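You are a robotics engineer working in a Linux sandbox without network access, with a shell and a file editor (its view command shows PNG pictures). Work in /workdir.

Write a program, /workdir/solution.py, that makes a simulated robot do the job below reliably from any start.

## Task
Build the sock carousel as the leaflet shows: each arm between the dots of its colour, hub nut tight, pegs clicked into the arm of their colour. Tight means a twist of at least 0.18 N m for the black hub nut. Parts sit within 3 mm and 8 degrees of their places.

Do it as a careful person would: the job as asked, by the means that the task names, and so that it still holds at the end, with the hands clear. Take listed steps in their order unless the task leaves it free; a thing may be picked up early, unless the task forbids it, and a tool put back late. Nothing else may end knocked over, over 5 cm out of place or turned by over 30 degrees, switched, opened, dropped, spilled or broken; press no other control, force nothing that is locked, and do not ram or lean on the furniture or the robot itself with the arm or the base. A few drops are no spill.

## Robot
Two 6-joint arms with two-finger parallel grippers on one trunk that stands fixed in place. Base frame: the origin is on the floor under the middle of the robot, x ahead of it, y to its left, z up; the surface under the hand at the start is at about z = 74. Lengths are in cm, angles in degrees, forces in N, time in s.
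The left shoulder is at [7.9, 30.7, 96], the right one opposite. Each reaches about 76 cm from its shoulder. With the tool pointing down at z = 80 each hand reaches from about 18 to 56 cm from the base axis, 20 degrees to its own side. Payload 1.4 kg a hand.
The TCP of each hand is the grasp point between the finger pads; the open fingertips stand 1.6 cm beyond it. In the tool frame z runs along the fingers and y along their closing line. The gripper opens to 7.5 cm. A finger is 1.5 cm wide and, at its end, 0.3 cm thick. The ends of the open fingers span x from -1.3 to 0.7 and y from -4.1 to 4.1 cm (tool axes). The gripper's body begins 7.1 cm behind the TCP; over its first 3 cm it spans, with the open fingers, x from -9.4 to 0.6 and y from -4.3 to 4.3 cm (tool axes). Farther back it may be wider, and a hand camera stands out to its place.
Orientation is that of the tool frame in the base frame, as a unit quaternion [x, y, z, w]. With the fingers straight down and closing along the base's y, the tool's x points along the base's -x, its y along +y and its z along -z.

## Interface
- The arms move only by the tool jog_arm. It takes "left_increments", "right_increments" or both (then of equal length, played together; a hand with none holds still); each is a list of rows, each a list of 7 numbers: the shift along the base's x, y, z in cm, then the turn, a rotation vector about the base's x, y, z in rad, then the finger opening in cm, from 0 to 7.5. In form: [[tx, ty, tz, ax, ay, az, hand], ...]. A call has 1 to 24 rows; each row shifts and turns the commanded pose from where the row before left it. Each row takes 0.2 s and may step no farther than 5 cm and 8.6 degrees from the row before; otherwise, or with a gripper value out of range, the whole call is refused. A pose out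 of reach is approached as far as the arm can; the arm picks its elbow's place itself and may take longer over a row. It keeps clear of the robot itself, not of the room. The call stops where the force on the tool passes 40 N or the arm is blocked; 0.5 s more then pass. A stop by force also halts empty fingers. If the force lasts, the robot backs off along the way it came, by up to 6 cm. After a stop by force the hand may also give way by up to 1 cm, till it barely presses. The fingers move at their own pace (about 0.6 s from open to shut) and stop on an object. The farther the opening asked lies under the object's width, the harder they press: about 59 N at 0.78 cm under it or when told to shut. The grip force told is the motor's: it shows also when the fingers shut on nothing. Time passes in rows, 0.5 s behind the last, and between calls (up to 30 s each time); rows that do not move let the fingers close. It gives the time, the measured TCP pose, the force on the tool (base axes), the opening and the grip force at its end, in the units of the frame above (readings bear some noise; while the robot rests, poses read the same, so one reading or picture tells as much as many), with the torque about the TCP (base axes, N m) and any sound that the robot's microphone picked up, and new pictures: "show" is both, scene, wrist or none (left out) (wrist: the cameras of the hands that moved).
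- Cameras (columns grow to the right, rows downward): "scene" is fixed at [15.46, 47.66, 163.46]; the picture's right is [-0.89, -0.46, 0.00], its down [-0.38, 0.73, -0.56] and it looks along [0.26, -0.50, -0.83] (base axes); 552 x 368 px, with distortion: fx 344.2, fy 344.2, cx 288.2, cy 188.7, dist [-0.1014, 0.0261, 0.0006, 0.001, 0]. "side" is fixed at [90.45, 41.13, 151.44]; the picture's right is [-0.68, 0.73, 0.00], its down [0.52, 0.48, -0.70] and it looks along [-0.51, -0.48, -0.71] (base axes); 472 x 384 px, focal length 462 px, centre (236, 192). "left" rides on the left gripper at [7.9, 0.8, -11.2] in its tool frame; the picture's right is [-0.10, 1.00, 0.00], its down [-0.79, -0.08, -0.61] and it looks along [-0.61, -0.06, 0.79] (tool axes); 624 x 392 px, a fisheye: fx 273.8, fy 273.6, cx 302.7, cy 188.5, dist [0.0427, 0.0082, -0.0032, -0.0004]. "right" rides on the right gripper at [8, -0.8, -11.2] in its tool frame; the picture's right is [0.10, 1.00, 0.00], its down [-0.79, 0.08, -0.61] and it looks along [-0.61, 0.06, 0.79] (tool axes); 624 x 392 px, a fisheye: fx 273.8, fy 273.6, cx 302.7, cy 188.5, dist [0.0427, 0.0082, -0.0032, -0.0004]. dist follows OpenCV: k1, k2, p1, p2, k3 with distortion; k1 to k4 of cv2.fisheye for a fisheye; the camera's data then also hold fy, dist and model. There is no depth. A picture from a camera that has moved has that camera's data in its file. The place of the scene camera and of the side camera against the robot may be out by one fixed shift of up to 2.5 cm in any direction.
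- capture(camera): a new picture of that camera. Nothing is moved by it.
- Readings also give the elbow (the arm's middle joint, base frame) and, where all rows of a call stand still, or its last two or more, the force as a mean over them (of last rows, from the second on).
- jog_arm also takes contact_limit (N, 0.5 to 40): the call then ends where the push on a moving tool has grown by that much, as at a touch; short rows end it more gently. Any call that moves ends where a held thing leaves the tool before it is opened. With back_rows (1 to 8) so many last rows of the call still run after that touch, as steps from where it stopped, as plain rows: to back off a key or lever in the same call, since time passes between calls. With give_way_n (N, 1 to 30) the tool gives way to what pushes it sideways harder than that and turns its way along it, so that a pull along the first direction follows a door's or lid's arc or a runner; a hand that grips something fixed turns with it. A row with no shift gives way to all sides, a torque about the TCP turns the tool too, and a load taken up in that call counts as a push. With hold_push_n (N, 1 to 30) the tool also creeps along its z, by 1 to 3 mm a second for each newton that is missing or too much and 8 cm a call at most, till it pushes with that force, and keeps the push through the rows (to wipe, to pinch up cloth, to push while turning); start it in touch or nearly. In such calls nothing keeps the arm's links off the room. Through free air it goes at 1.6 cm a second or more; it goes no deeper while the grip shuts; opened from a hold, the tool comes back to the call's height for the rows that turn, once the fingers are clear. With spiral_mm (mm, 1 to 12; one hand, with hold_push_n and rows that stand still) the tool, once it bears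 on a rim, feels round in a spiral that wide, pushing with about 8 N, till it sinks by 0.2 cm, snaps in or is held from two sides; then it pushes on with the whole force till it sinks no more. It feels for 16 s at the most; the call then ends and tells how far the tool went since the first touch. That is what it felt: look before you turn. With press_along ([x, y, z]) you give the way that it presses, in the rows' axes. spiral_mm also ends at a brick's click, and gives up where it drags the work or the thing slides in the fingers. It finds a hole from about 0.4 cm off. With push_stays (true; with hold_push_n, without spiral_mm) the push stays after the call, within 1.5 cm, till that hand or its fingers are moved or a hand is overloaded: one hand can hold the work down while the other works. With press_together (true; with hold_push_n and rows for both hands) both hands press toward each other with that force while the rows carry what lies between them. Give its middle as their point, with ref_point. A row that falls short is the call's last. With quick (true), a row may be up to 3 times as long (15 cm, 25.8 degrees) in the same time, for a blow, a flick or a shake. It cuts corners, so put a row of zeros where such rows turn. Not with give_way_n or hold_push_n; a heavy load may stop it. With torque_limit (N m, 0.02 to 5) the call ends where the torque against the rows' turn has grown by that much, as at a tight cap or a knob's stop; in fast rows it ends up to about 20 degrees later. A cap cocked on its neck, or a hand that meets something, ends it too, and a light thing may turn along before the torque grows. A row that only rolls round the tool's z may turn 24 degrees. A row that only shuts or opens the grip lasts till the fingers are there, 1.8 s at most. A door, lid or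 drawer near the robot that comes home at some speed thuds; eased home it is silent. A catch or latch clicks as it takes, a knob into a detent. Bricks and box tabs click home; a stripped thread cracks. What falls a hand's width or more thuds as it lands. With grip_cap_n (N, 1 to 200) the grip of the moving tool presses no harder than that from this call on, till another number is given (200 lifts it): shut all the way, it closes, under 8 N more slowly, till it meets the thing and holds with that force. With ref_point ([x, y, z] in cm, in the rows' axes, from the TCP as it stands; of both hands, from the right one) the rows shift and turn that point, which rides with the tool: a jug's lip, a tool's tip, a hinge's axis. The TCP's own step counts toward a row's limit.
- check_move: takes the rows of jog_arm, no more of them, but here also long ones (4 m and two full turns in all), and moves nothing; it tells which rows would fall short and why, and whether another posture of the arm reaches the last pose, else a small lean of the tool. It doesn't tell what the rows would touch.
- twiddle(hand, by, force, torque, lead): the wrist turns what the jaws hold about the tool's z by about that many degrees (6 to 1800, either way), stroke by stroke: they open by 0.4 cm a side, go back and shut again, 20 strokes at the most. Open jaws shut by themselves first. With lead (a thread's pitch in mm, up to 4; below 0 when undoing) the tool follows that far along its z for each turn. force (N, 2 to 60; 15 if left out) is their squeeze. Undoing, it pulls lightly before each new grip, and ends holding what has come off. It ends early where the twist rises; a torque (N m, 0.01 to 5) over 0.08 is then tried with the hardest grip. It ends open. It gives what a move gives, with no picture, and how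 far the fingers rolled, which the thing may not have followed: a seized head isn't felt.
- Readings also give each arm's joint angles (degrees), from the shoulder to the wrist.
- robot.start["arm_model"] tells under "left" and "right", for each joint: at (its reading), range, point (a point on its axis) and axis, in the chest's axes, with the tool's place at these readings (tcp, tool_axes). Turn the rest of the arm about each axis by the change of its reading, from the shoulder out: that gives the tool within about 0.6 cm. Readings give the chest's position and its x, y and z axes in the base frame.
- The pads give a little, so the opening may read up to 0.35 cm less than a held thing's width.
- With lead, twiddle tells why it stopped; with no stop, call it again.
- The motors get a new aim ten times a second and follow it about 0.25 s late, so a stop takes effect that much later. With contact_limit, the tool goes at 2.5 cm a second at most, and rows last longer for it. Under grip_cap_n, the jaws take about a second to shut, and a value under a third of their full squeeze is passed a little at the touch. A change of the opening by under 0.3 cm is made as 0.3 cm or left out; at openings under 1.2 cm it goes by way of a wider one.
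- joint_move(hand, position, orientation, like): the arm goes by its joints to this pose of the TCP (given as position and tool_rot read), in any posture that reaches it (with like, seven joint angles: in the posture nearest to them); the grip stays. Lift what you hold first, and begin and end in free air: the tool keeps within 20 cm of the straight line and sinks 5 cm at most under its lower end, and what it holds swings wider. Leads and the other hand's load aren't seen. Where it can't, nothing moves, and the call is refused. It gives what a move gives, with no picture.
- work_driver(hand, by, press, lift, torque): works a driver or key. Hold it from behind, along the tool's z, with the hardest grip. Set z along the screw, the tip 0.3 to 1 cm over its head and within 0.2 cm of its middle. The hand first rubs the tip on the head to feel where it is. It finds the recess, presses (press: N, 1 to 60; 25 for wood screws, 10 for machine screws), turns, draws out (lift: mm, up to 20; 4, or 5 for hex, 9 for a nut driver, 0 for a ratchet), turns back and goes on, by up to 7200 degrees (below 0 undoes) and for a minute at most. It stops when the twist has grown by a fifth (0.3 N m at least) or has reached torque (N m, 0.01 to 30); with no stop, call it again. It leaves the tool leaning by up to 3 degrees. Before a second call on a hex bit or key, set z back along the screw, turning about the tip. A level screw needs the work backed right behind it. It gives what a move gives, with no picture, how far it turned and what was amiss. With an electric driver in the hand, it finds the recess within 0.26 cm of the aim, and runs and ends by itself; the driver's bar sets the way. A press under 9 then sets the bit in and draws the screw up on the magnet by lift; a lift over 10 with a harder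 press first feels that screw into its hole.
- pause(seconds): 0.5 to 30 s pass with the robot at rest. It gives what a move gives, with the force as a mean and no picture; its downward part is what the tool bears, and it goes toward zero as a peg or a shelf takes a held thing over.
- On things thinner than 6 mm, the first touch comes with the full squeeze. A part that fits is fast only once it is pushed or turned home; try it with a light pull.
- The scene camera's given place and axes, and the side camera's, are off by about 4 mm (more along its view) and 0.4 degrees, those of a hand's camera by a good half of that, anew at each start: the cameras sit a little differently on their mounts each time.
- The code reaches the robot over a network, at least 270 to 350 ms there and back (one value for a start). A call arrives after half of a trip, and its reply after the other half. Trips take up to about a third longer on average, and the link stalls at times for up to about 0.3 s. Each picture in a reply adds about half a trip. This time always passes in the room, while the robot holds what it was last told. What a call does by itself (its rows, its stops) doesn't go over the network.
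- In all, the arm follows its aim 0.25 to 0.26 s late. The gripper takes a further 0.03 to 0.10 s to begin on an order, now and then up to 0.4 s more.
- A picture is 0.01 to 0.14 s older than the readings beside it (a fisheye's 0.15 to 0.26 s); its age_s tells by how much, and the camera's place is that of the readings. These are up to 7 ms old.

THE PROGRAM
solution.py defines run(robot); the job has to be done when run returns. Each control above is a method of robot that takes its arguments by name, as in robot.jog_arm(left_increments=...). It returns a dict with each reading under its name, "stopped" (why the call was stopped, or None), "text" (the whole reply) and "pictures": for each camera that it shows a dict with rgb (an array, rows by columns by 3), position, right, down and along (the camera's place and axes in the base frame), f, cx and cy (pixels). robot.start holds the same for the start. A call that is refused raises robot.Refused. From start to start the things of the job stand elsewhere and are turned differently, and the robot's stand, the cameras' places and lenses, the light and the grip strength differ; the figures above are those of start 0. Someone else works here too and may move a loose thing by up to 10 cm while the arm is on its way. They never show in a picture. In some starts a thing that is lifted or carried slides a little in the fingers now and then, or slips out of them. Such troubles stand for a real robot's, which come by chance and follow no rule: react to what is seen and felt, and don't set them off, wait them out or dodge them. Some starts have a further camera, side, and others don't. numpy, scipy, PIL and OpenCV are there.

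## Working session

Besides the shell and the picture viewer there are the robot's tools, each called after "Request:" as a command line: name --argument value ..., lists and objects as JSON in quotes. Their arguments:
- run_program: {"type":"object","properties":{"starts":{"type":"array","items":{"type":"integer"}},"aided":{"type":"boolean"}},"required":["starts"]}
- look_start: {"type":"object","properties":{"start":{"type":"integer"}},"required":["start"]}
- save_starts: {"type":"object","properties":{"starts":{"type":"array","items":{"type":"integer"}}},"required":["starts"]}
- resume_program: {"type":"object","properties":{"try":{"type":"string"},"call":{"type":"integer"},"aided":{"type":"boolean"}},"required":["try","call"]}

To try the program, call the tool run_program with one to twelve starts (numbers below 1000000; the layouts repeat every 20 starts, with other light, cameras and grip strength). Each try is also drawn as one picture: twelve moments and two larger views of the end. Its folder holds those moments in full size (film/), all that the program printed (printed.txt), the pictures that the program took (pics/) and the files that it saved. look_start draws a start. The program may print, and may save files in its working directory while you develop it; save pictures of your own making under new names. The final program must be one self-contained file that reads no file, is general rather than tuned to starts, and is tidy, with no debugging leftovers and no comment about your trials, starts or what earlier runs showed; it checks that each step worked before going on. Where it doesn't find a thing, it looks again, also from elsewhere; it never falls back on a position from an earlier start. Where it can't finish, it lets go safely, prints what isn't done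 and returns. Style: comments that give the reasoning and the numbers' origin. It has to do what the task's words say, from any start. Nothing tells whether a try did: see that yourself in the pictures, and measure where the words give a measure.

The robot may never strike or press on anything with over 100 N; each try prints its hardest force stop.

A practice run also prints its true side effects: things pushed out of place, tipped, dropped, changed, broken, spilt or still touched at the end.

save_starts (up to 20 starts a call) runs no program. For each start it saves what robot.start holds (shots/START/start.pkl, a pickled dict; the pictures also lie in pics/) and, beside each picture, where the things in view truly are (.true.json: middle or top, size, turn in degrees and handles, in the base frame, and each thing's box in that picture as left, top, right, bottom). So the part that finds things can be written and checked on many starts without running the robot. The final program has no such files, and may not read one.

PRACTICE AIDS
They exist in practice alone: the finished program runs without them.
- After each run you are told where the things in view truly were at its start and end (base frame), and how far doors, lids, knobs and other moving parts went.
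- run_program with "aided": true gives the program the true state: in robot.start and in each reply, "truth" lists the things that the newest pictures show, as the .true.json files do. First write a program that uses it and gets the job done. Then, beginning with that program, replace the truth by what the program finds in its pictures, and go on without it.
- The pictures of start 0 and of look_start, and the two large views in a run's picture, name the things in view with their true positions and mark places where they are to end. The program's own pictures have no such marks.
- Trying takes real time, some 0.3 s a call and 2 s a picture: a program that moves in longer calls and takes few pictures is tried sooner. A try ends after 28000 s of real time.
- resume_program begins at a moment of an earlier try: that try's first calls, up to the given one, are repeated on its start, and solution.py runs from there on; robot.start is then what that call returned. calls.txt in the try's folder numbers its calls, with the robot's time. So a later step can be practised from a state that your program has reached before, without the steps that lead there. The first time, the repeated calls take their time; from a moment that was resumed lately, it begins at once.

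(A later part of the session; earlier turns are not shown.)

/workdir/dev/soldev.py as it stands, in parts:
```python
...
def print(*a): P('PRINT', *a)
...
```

View /tmp/end036.png

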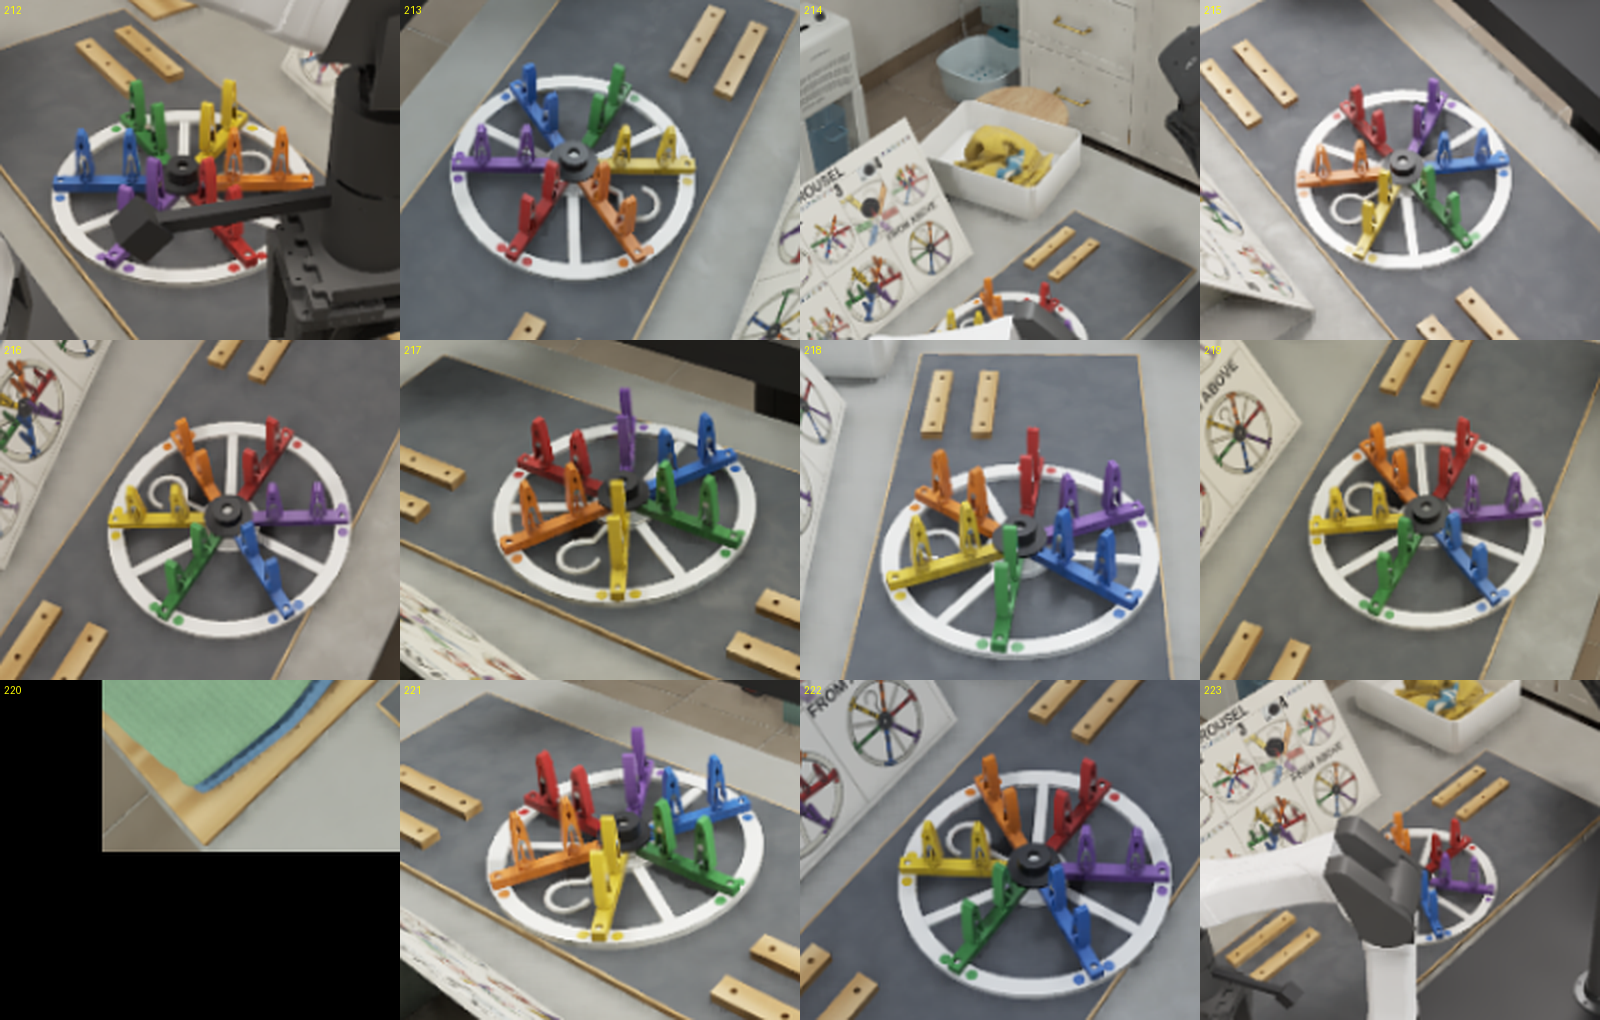

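View /tmp/hand036.png

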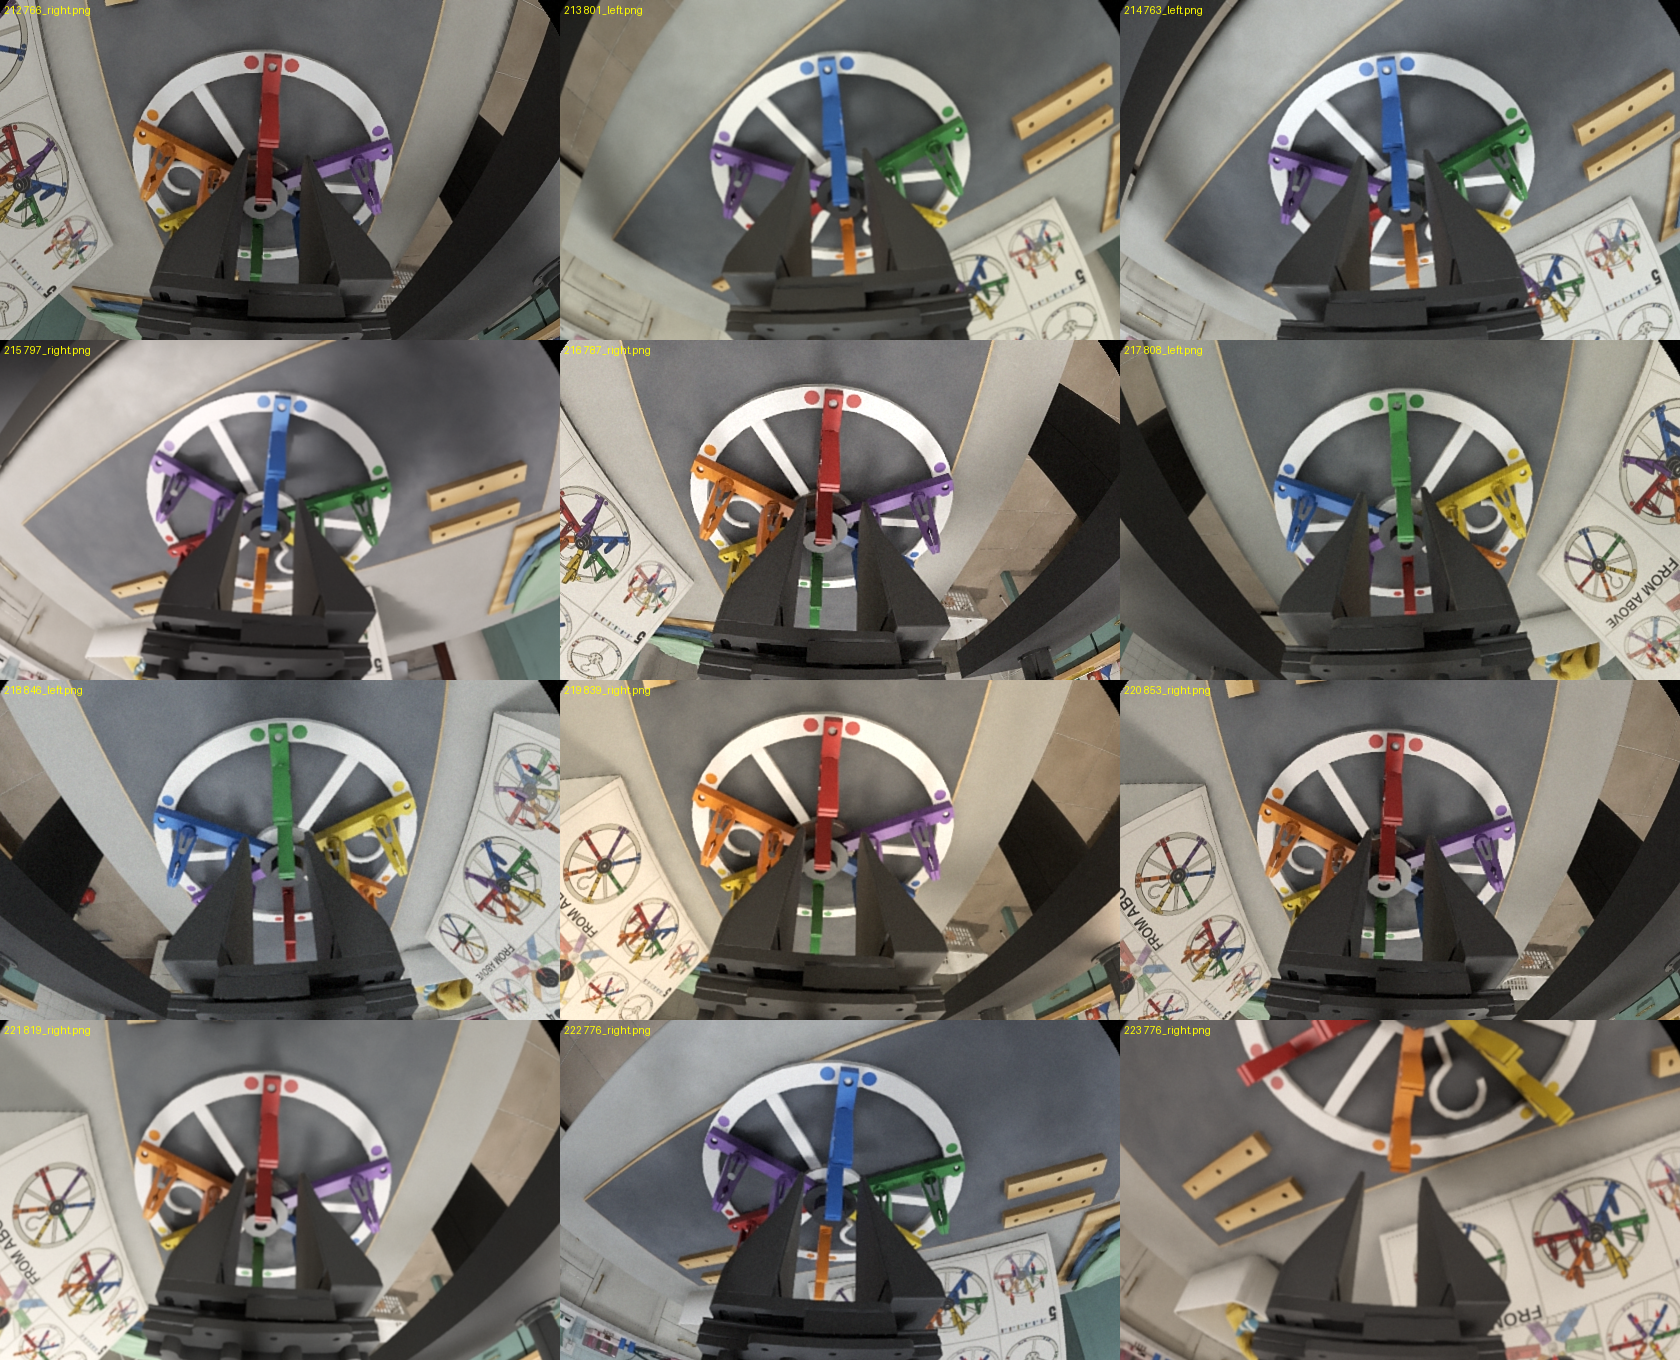

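```bash
cd /workdir; grep -n -v -E "jog_arm$|capture$" runs/036_start215/calls.txt | head; for s in 214 215 216 218 220 223; do echo $s $(ls runs/036_start$s/pics/*.png | wc -l) $(grep -c capture runs/036_start$s/calls.txt); done; ls runs/036_start215/pics/*.png | xargs -n1 basename | tr '\n' ' '; cat runs/036_start215/pics/797_right.json; echo; cat runs/036_start220/printed.txt
```

```text
722:722 1611.2 s joint_move
723:723 1612.3 s joint_move
214 184 180
215 192 188
216 187 183
218 198 194
220 208 204
223 191 187
000_left.png 000_right.png 000_scene.png 000_side.png 004_right.png 007_right.png 009_right.png 014_left.png 016_left.png 019_left.png 023_left.png 026_left.png 028_left.png 032_left.png 036_left.png 038_left.png 045_left.png 048_left.png 053_left.png 060_right.png 063_right.png 065_right.png 069_right.png 074_right.png 077_right.png 081_right.png 086_right.png 088_right.png 093_right.png 097_right.png 099_right.png 102_right.png 105_right.png 109_right.png 111_right.png 114_right.png 116_right.png 120_right.png 127_left.png 129_left.png 132_left.png 137_left.png 139_left.png 143_left.png 145_left.png 149_left.png 155_right.png 158_right.png 160_right.png 163_right.png 168_right.png 170_right.png 172_right.png 176_right.png 179_right.png 181_right.png 184_right.png 189_right.png 191_right.png 194_right.png 196_right.png 201_right.png 203_right.png 205_right.png 208_right.png 211_right.png 215_right.png 217_right.png 220_right.png 222_right.png 228_right.png 230_right.png 233_right.png 247_right.png 249_right.png 251_right.png 265_right.png 267_right.png 270_right.png 284_right.png 286_right.png 288_right.png 302_right.png 304_right.png 306_right.png 320_right.png 322_right.png 336_right.png 339_right.png 341_right.png 355_right.png 357_right.png 359_right.png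 373_right.png 375_right.png 377_right.png 391_right.png 393_right.png 422_right.png 424_right.png 426_right.png 450_right.png 454_left.png 456_left.png 459_left.png 463_left.png 465_left.png 468_left.png 479_left.png 481_left.png 483_left.png 486_left.png 490_left.png 492_left.png 497_left.png 499_left.png 510_left.png 515_right.png 517_right.png 520_right.png 524_right.png 526_right.png 528_right.png 530_right.png 532_right.png 543_right.png 545_right.png 547_right.png 550_right.png 553_right.png 555_right.png 558_right.png 568_right.png 571_right.png 573_right.png 575_right.png 578_right.png 581_right.png 583_right.png 592_right.png 597_left.png 600_left.png 602_left.png 605_left.png 608_left.png 610_left.png 614_left.png 624_left.png 626_left.png 628_left.png 632_left.png 635_left.png 637_left.png 639_left.png 649_left.png 651_left.png 653_left.png 656_left.png 660_left.png 662_left.png 665_left.png 675_left.png 679_right.png 681_right.png 684_right.png 687_right.png 689_right.png 693_right.png 704_right.png 706_right.png 708_right.png 711_right.png 714_right.png 716_right.png 718_right.png 728_right.png 733_left.png 735_left.png 738_left.png 741_left.png 743_left.png 746_left.png 756_left.png 760_right.png 762_right.png 765_right.png 770_right.png 772_right.png 776_right.png 788_right.png 790_right.png 797_right.png {"position": [21.71, 3.41, 99.42], "right": [0.3902, 0.9204, -0.0241], "down": [0.6963, -0.2779, 0.6618], "along": [0.6024, -0.2751, -0.7493], "f": 273.8, "cx": 302.7, "cy": 188.5, "fy": 273.6, "dist": [0.0427, 0.0082, -0.0032, -0.0004], "model": "fisheye", "age_s": 0.203}
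the purple arm is not between the fingers
the purple arm is not where it was
The carousel is built.
```

```bash
cd /workdir; python - <<'P'
from PIL import Image, ImageDraw
import glob, numpy as np, cv2
def pics(s): return [p for p in sorted(glob.glob(f'runs/036_start{s}/pics/*.png'),key=lambda p:int(p.split('/')[-1].split('_')[0]))][4:]
def purple(p):
    a=cv2.cvtColor(np.asarray(Image.open(p).convert('RGB')),cv2.COLOR_RGB2HSV)
    return ((a[...,0]>125)&(a[...,0]<152)&(a[...,1]>70))
def sheet(ps,name,cols,w,h):
    S=Image.new('RGB',(cols*w,-(-len(ps)//cols)*h))
    for i,p in enumerate(ps):
        c=Image.open(p).convert('RGB').resize((w,h),Image.LANCZOS); ImageDraw.Draw(c).text((4,4),p[14:],fill='yellow'); S.paste(c,(i%cols*w,i//cols*h))
    S.save(name)
sel=[]
for s in (214,220):
    ps=pics(s)[-10:]
    sel+=sorted(ps,key=lambda p:-purple(p).sum())[:2]
sel+=pics(215)[-3:-1]
sheet(sel,'/tmp/c.png',2,624,392)
im=Image.open(sorted(glob.glob('runs/036_start220/film/*.png'))[-1]).crop((220,150,420,320)).resize((600,510),Image.LANCZOS)
im2=Image.open('runs/036_start214/film.png').crop((0,600,1280,1000))
S=Image.new('RGB',(1280,910)); S.paste(im,(0,0)); S.paste(im2,(0,510)); S.save('/tmp/d.png')
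ps=pics(220)
idx=[i for i,p in enumerate(ps[:80]) if purple(p)[60:300,270:335].sum()>600]
print(idx,[ps[i][-13:] for i in idx])
sheet(ps[idx[0]-1:idx[0]+11],'/tmp/e.png',3,468,294)
P
```

```text
[4, 52, 54, 55, 56, 57, 58, 59, 60, 61, 62, 63, 69, 70, 71] ['/017_left.png', '183_right.png', '192_right.png', '194_right.png', '197_right.png', '200_right.png', '203_right.png', '205_right.png', '208_right.png', '210_right.png', '212_right.png', '217_right.png', '232_right.png', '234_right.png', '236_right.png']
```

View /tmp/c.png

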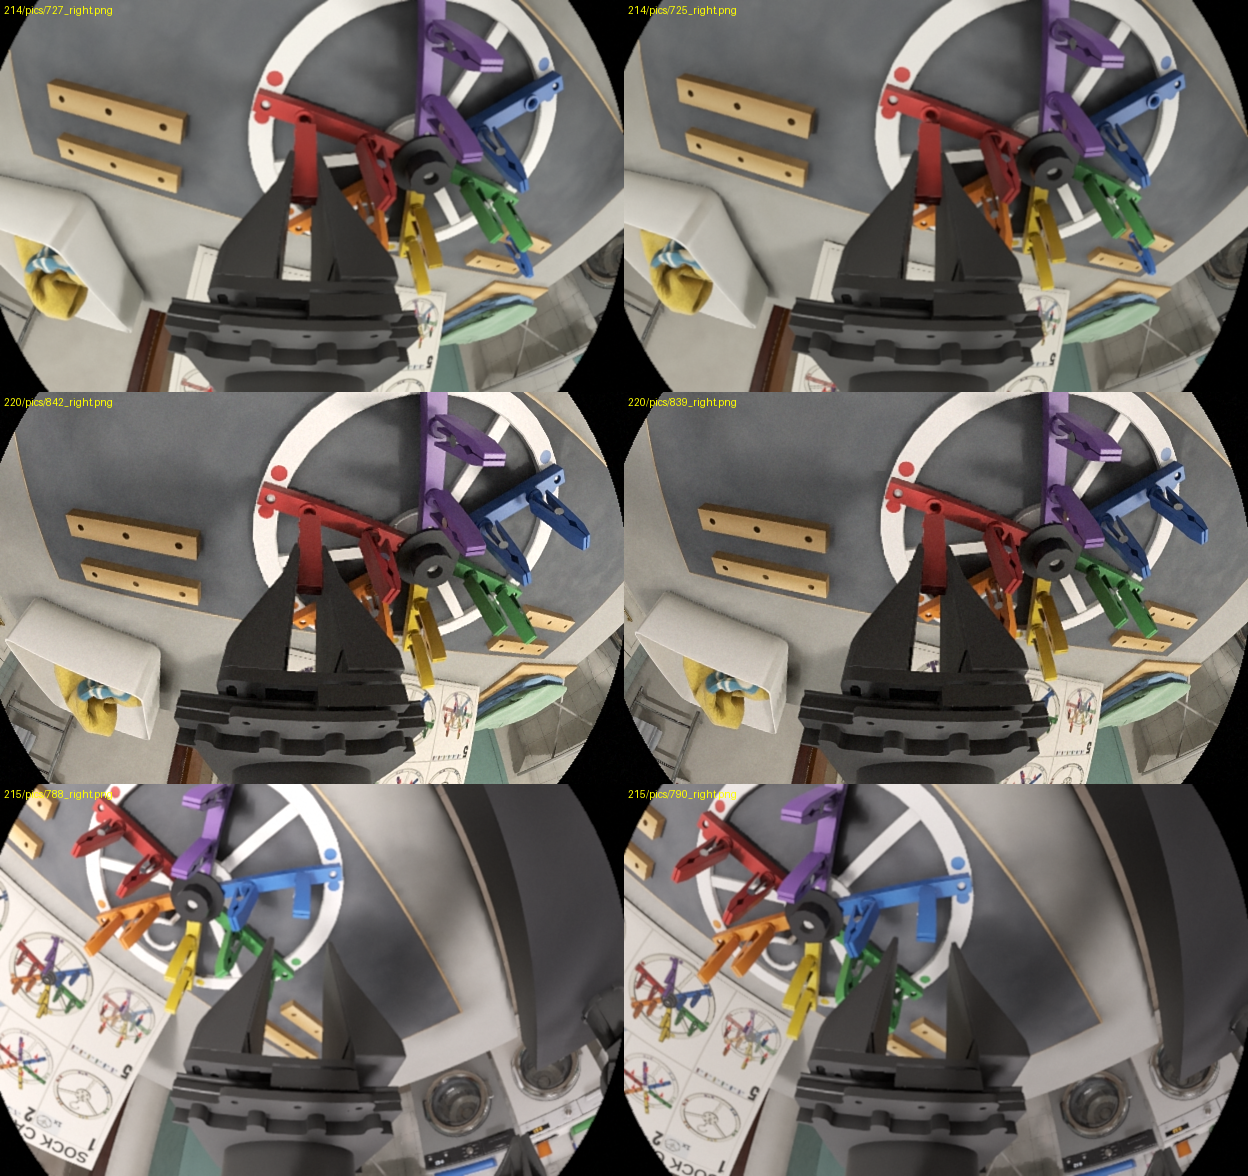

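View /tmp/d.png

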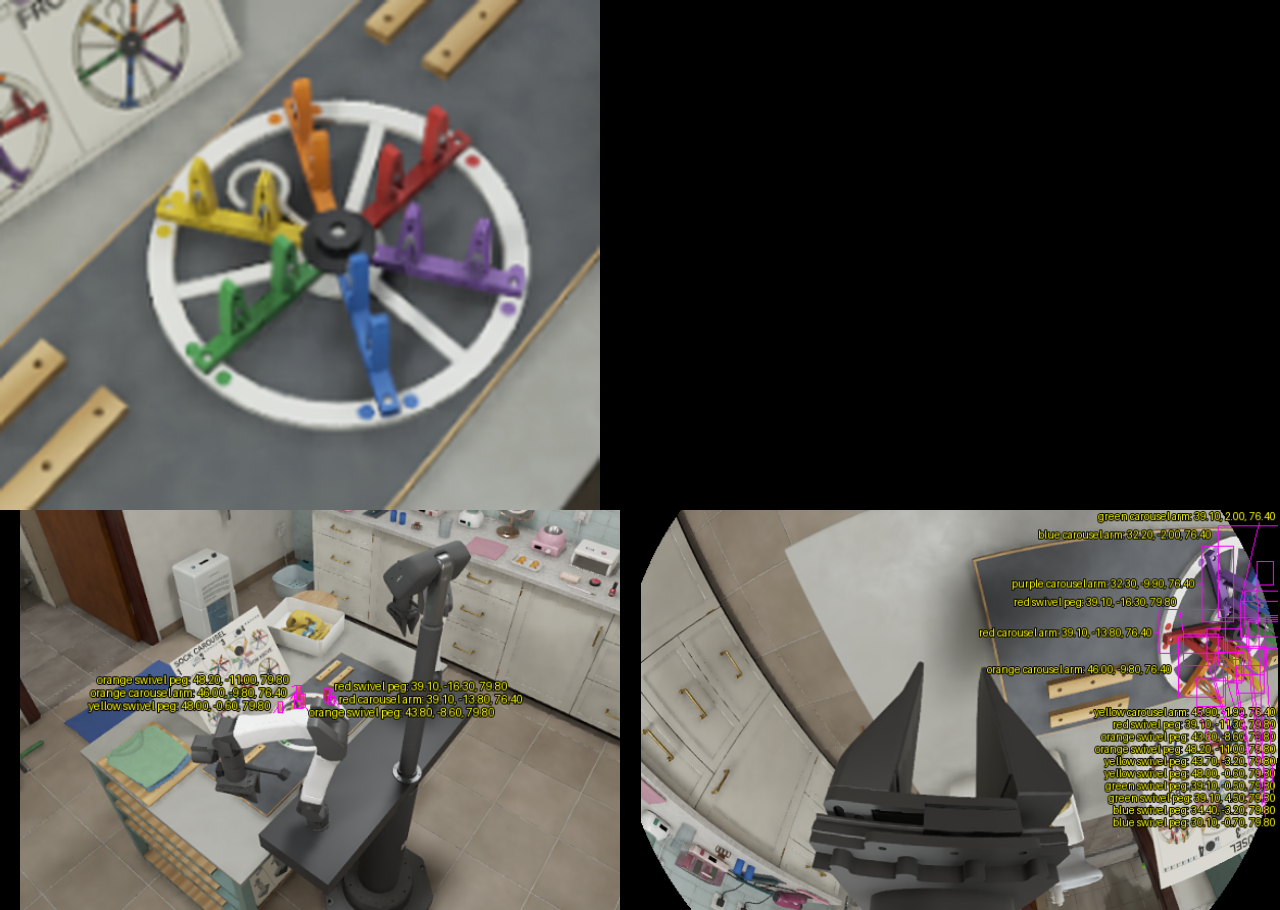

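```bash
cd /workdir; python - <<'P'
from PIL import Image, ImageDraw
import glob
def pics(s): return [p for p in sorted(glob.glob(f'runs/036_start{s}/pics/*.png'),key=lambda p:int(p.split('/')[-1].split('_')[0]))][4:]
ps=pics(220)[49:61]; w,h,cols=468,294,3
S=Image.new('RGB',(cols*w,4*h))
for i,p in enumerate(ps):
    c=Image.open(p).convert('RGB').resize((w,h),Image.LANCZOS); ImageDraw.Draw(c).text((4,4),p[14:],fill='yellow'); S.paste(c,(i%cols*w,i//cols*h))
S.save('/tmp/f.png')
P
```

```text
(no output)
```

View /tmp/f.png

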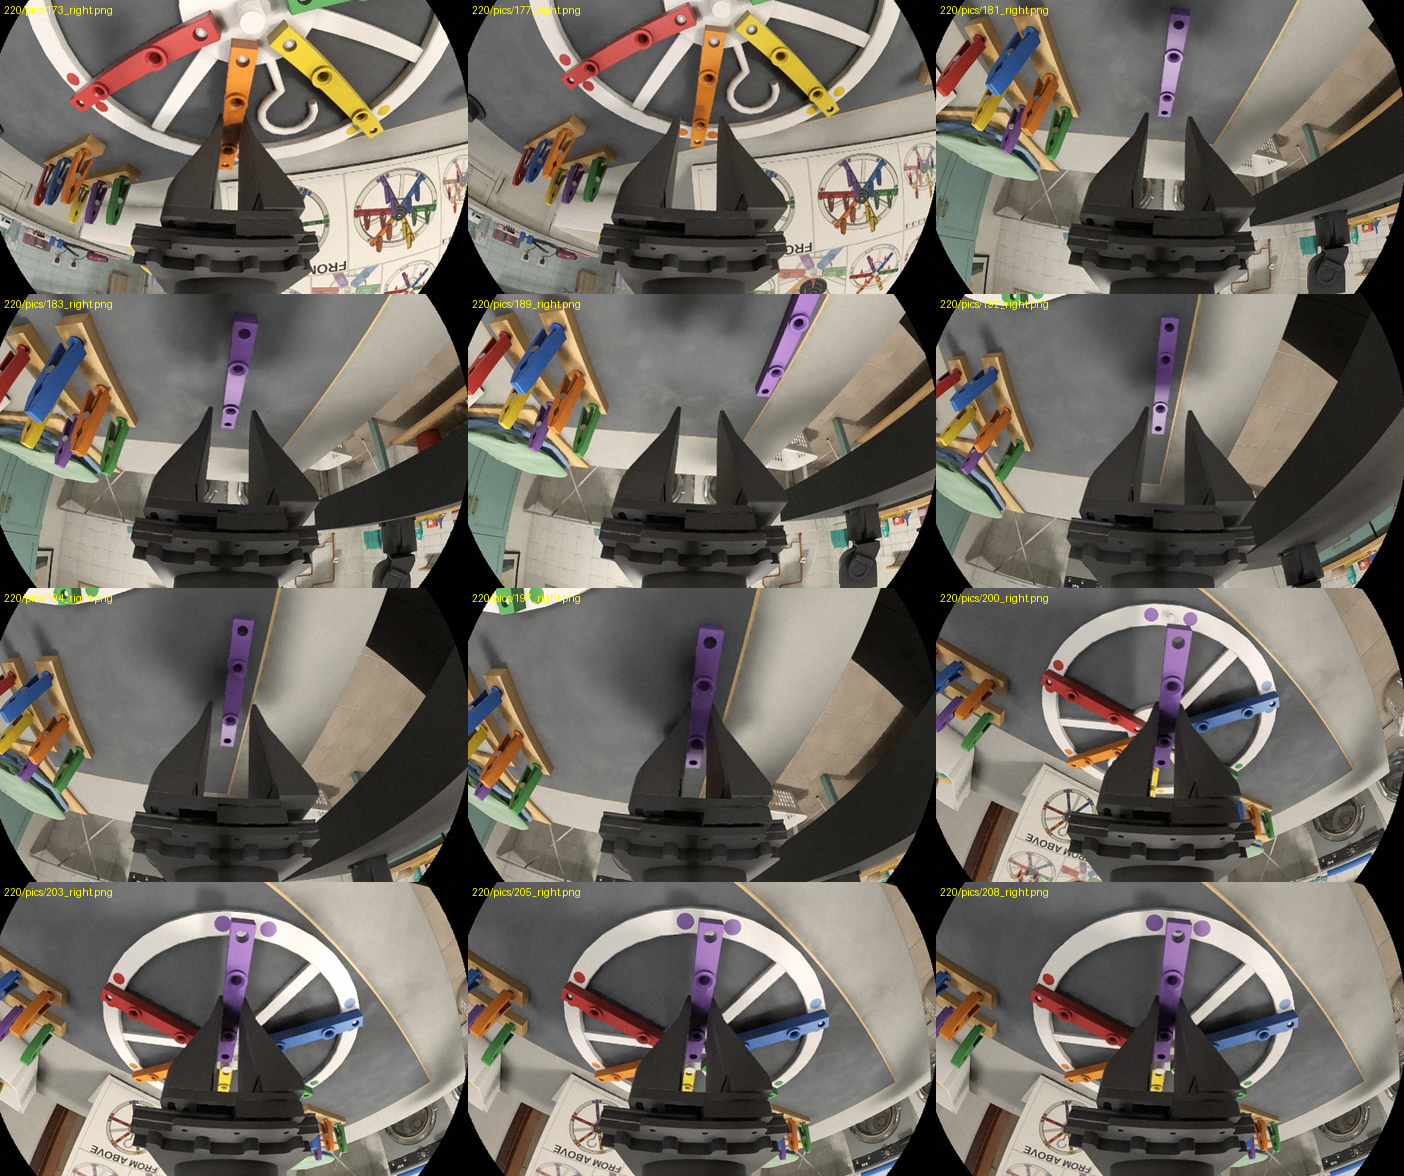

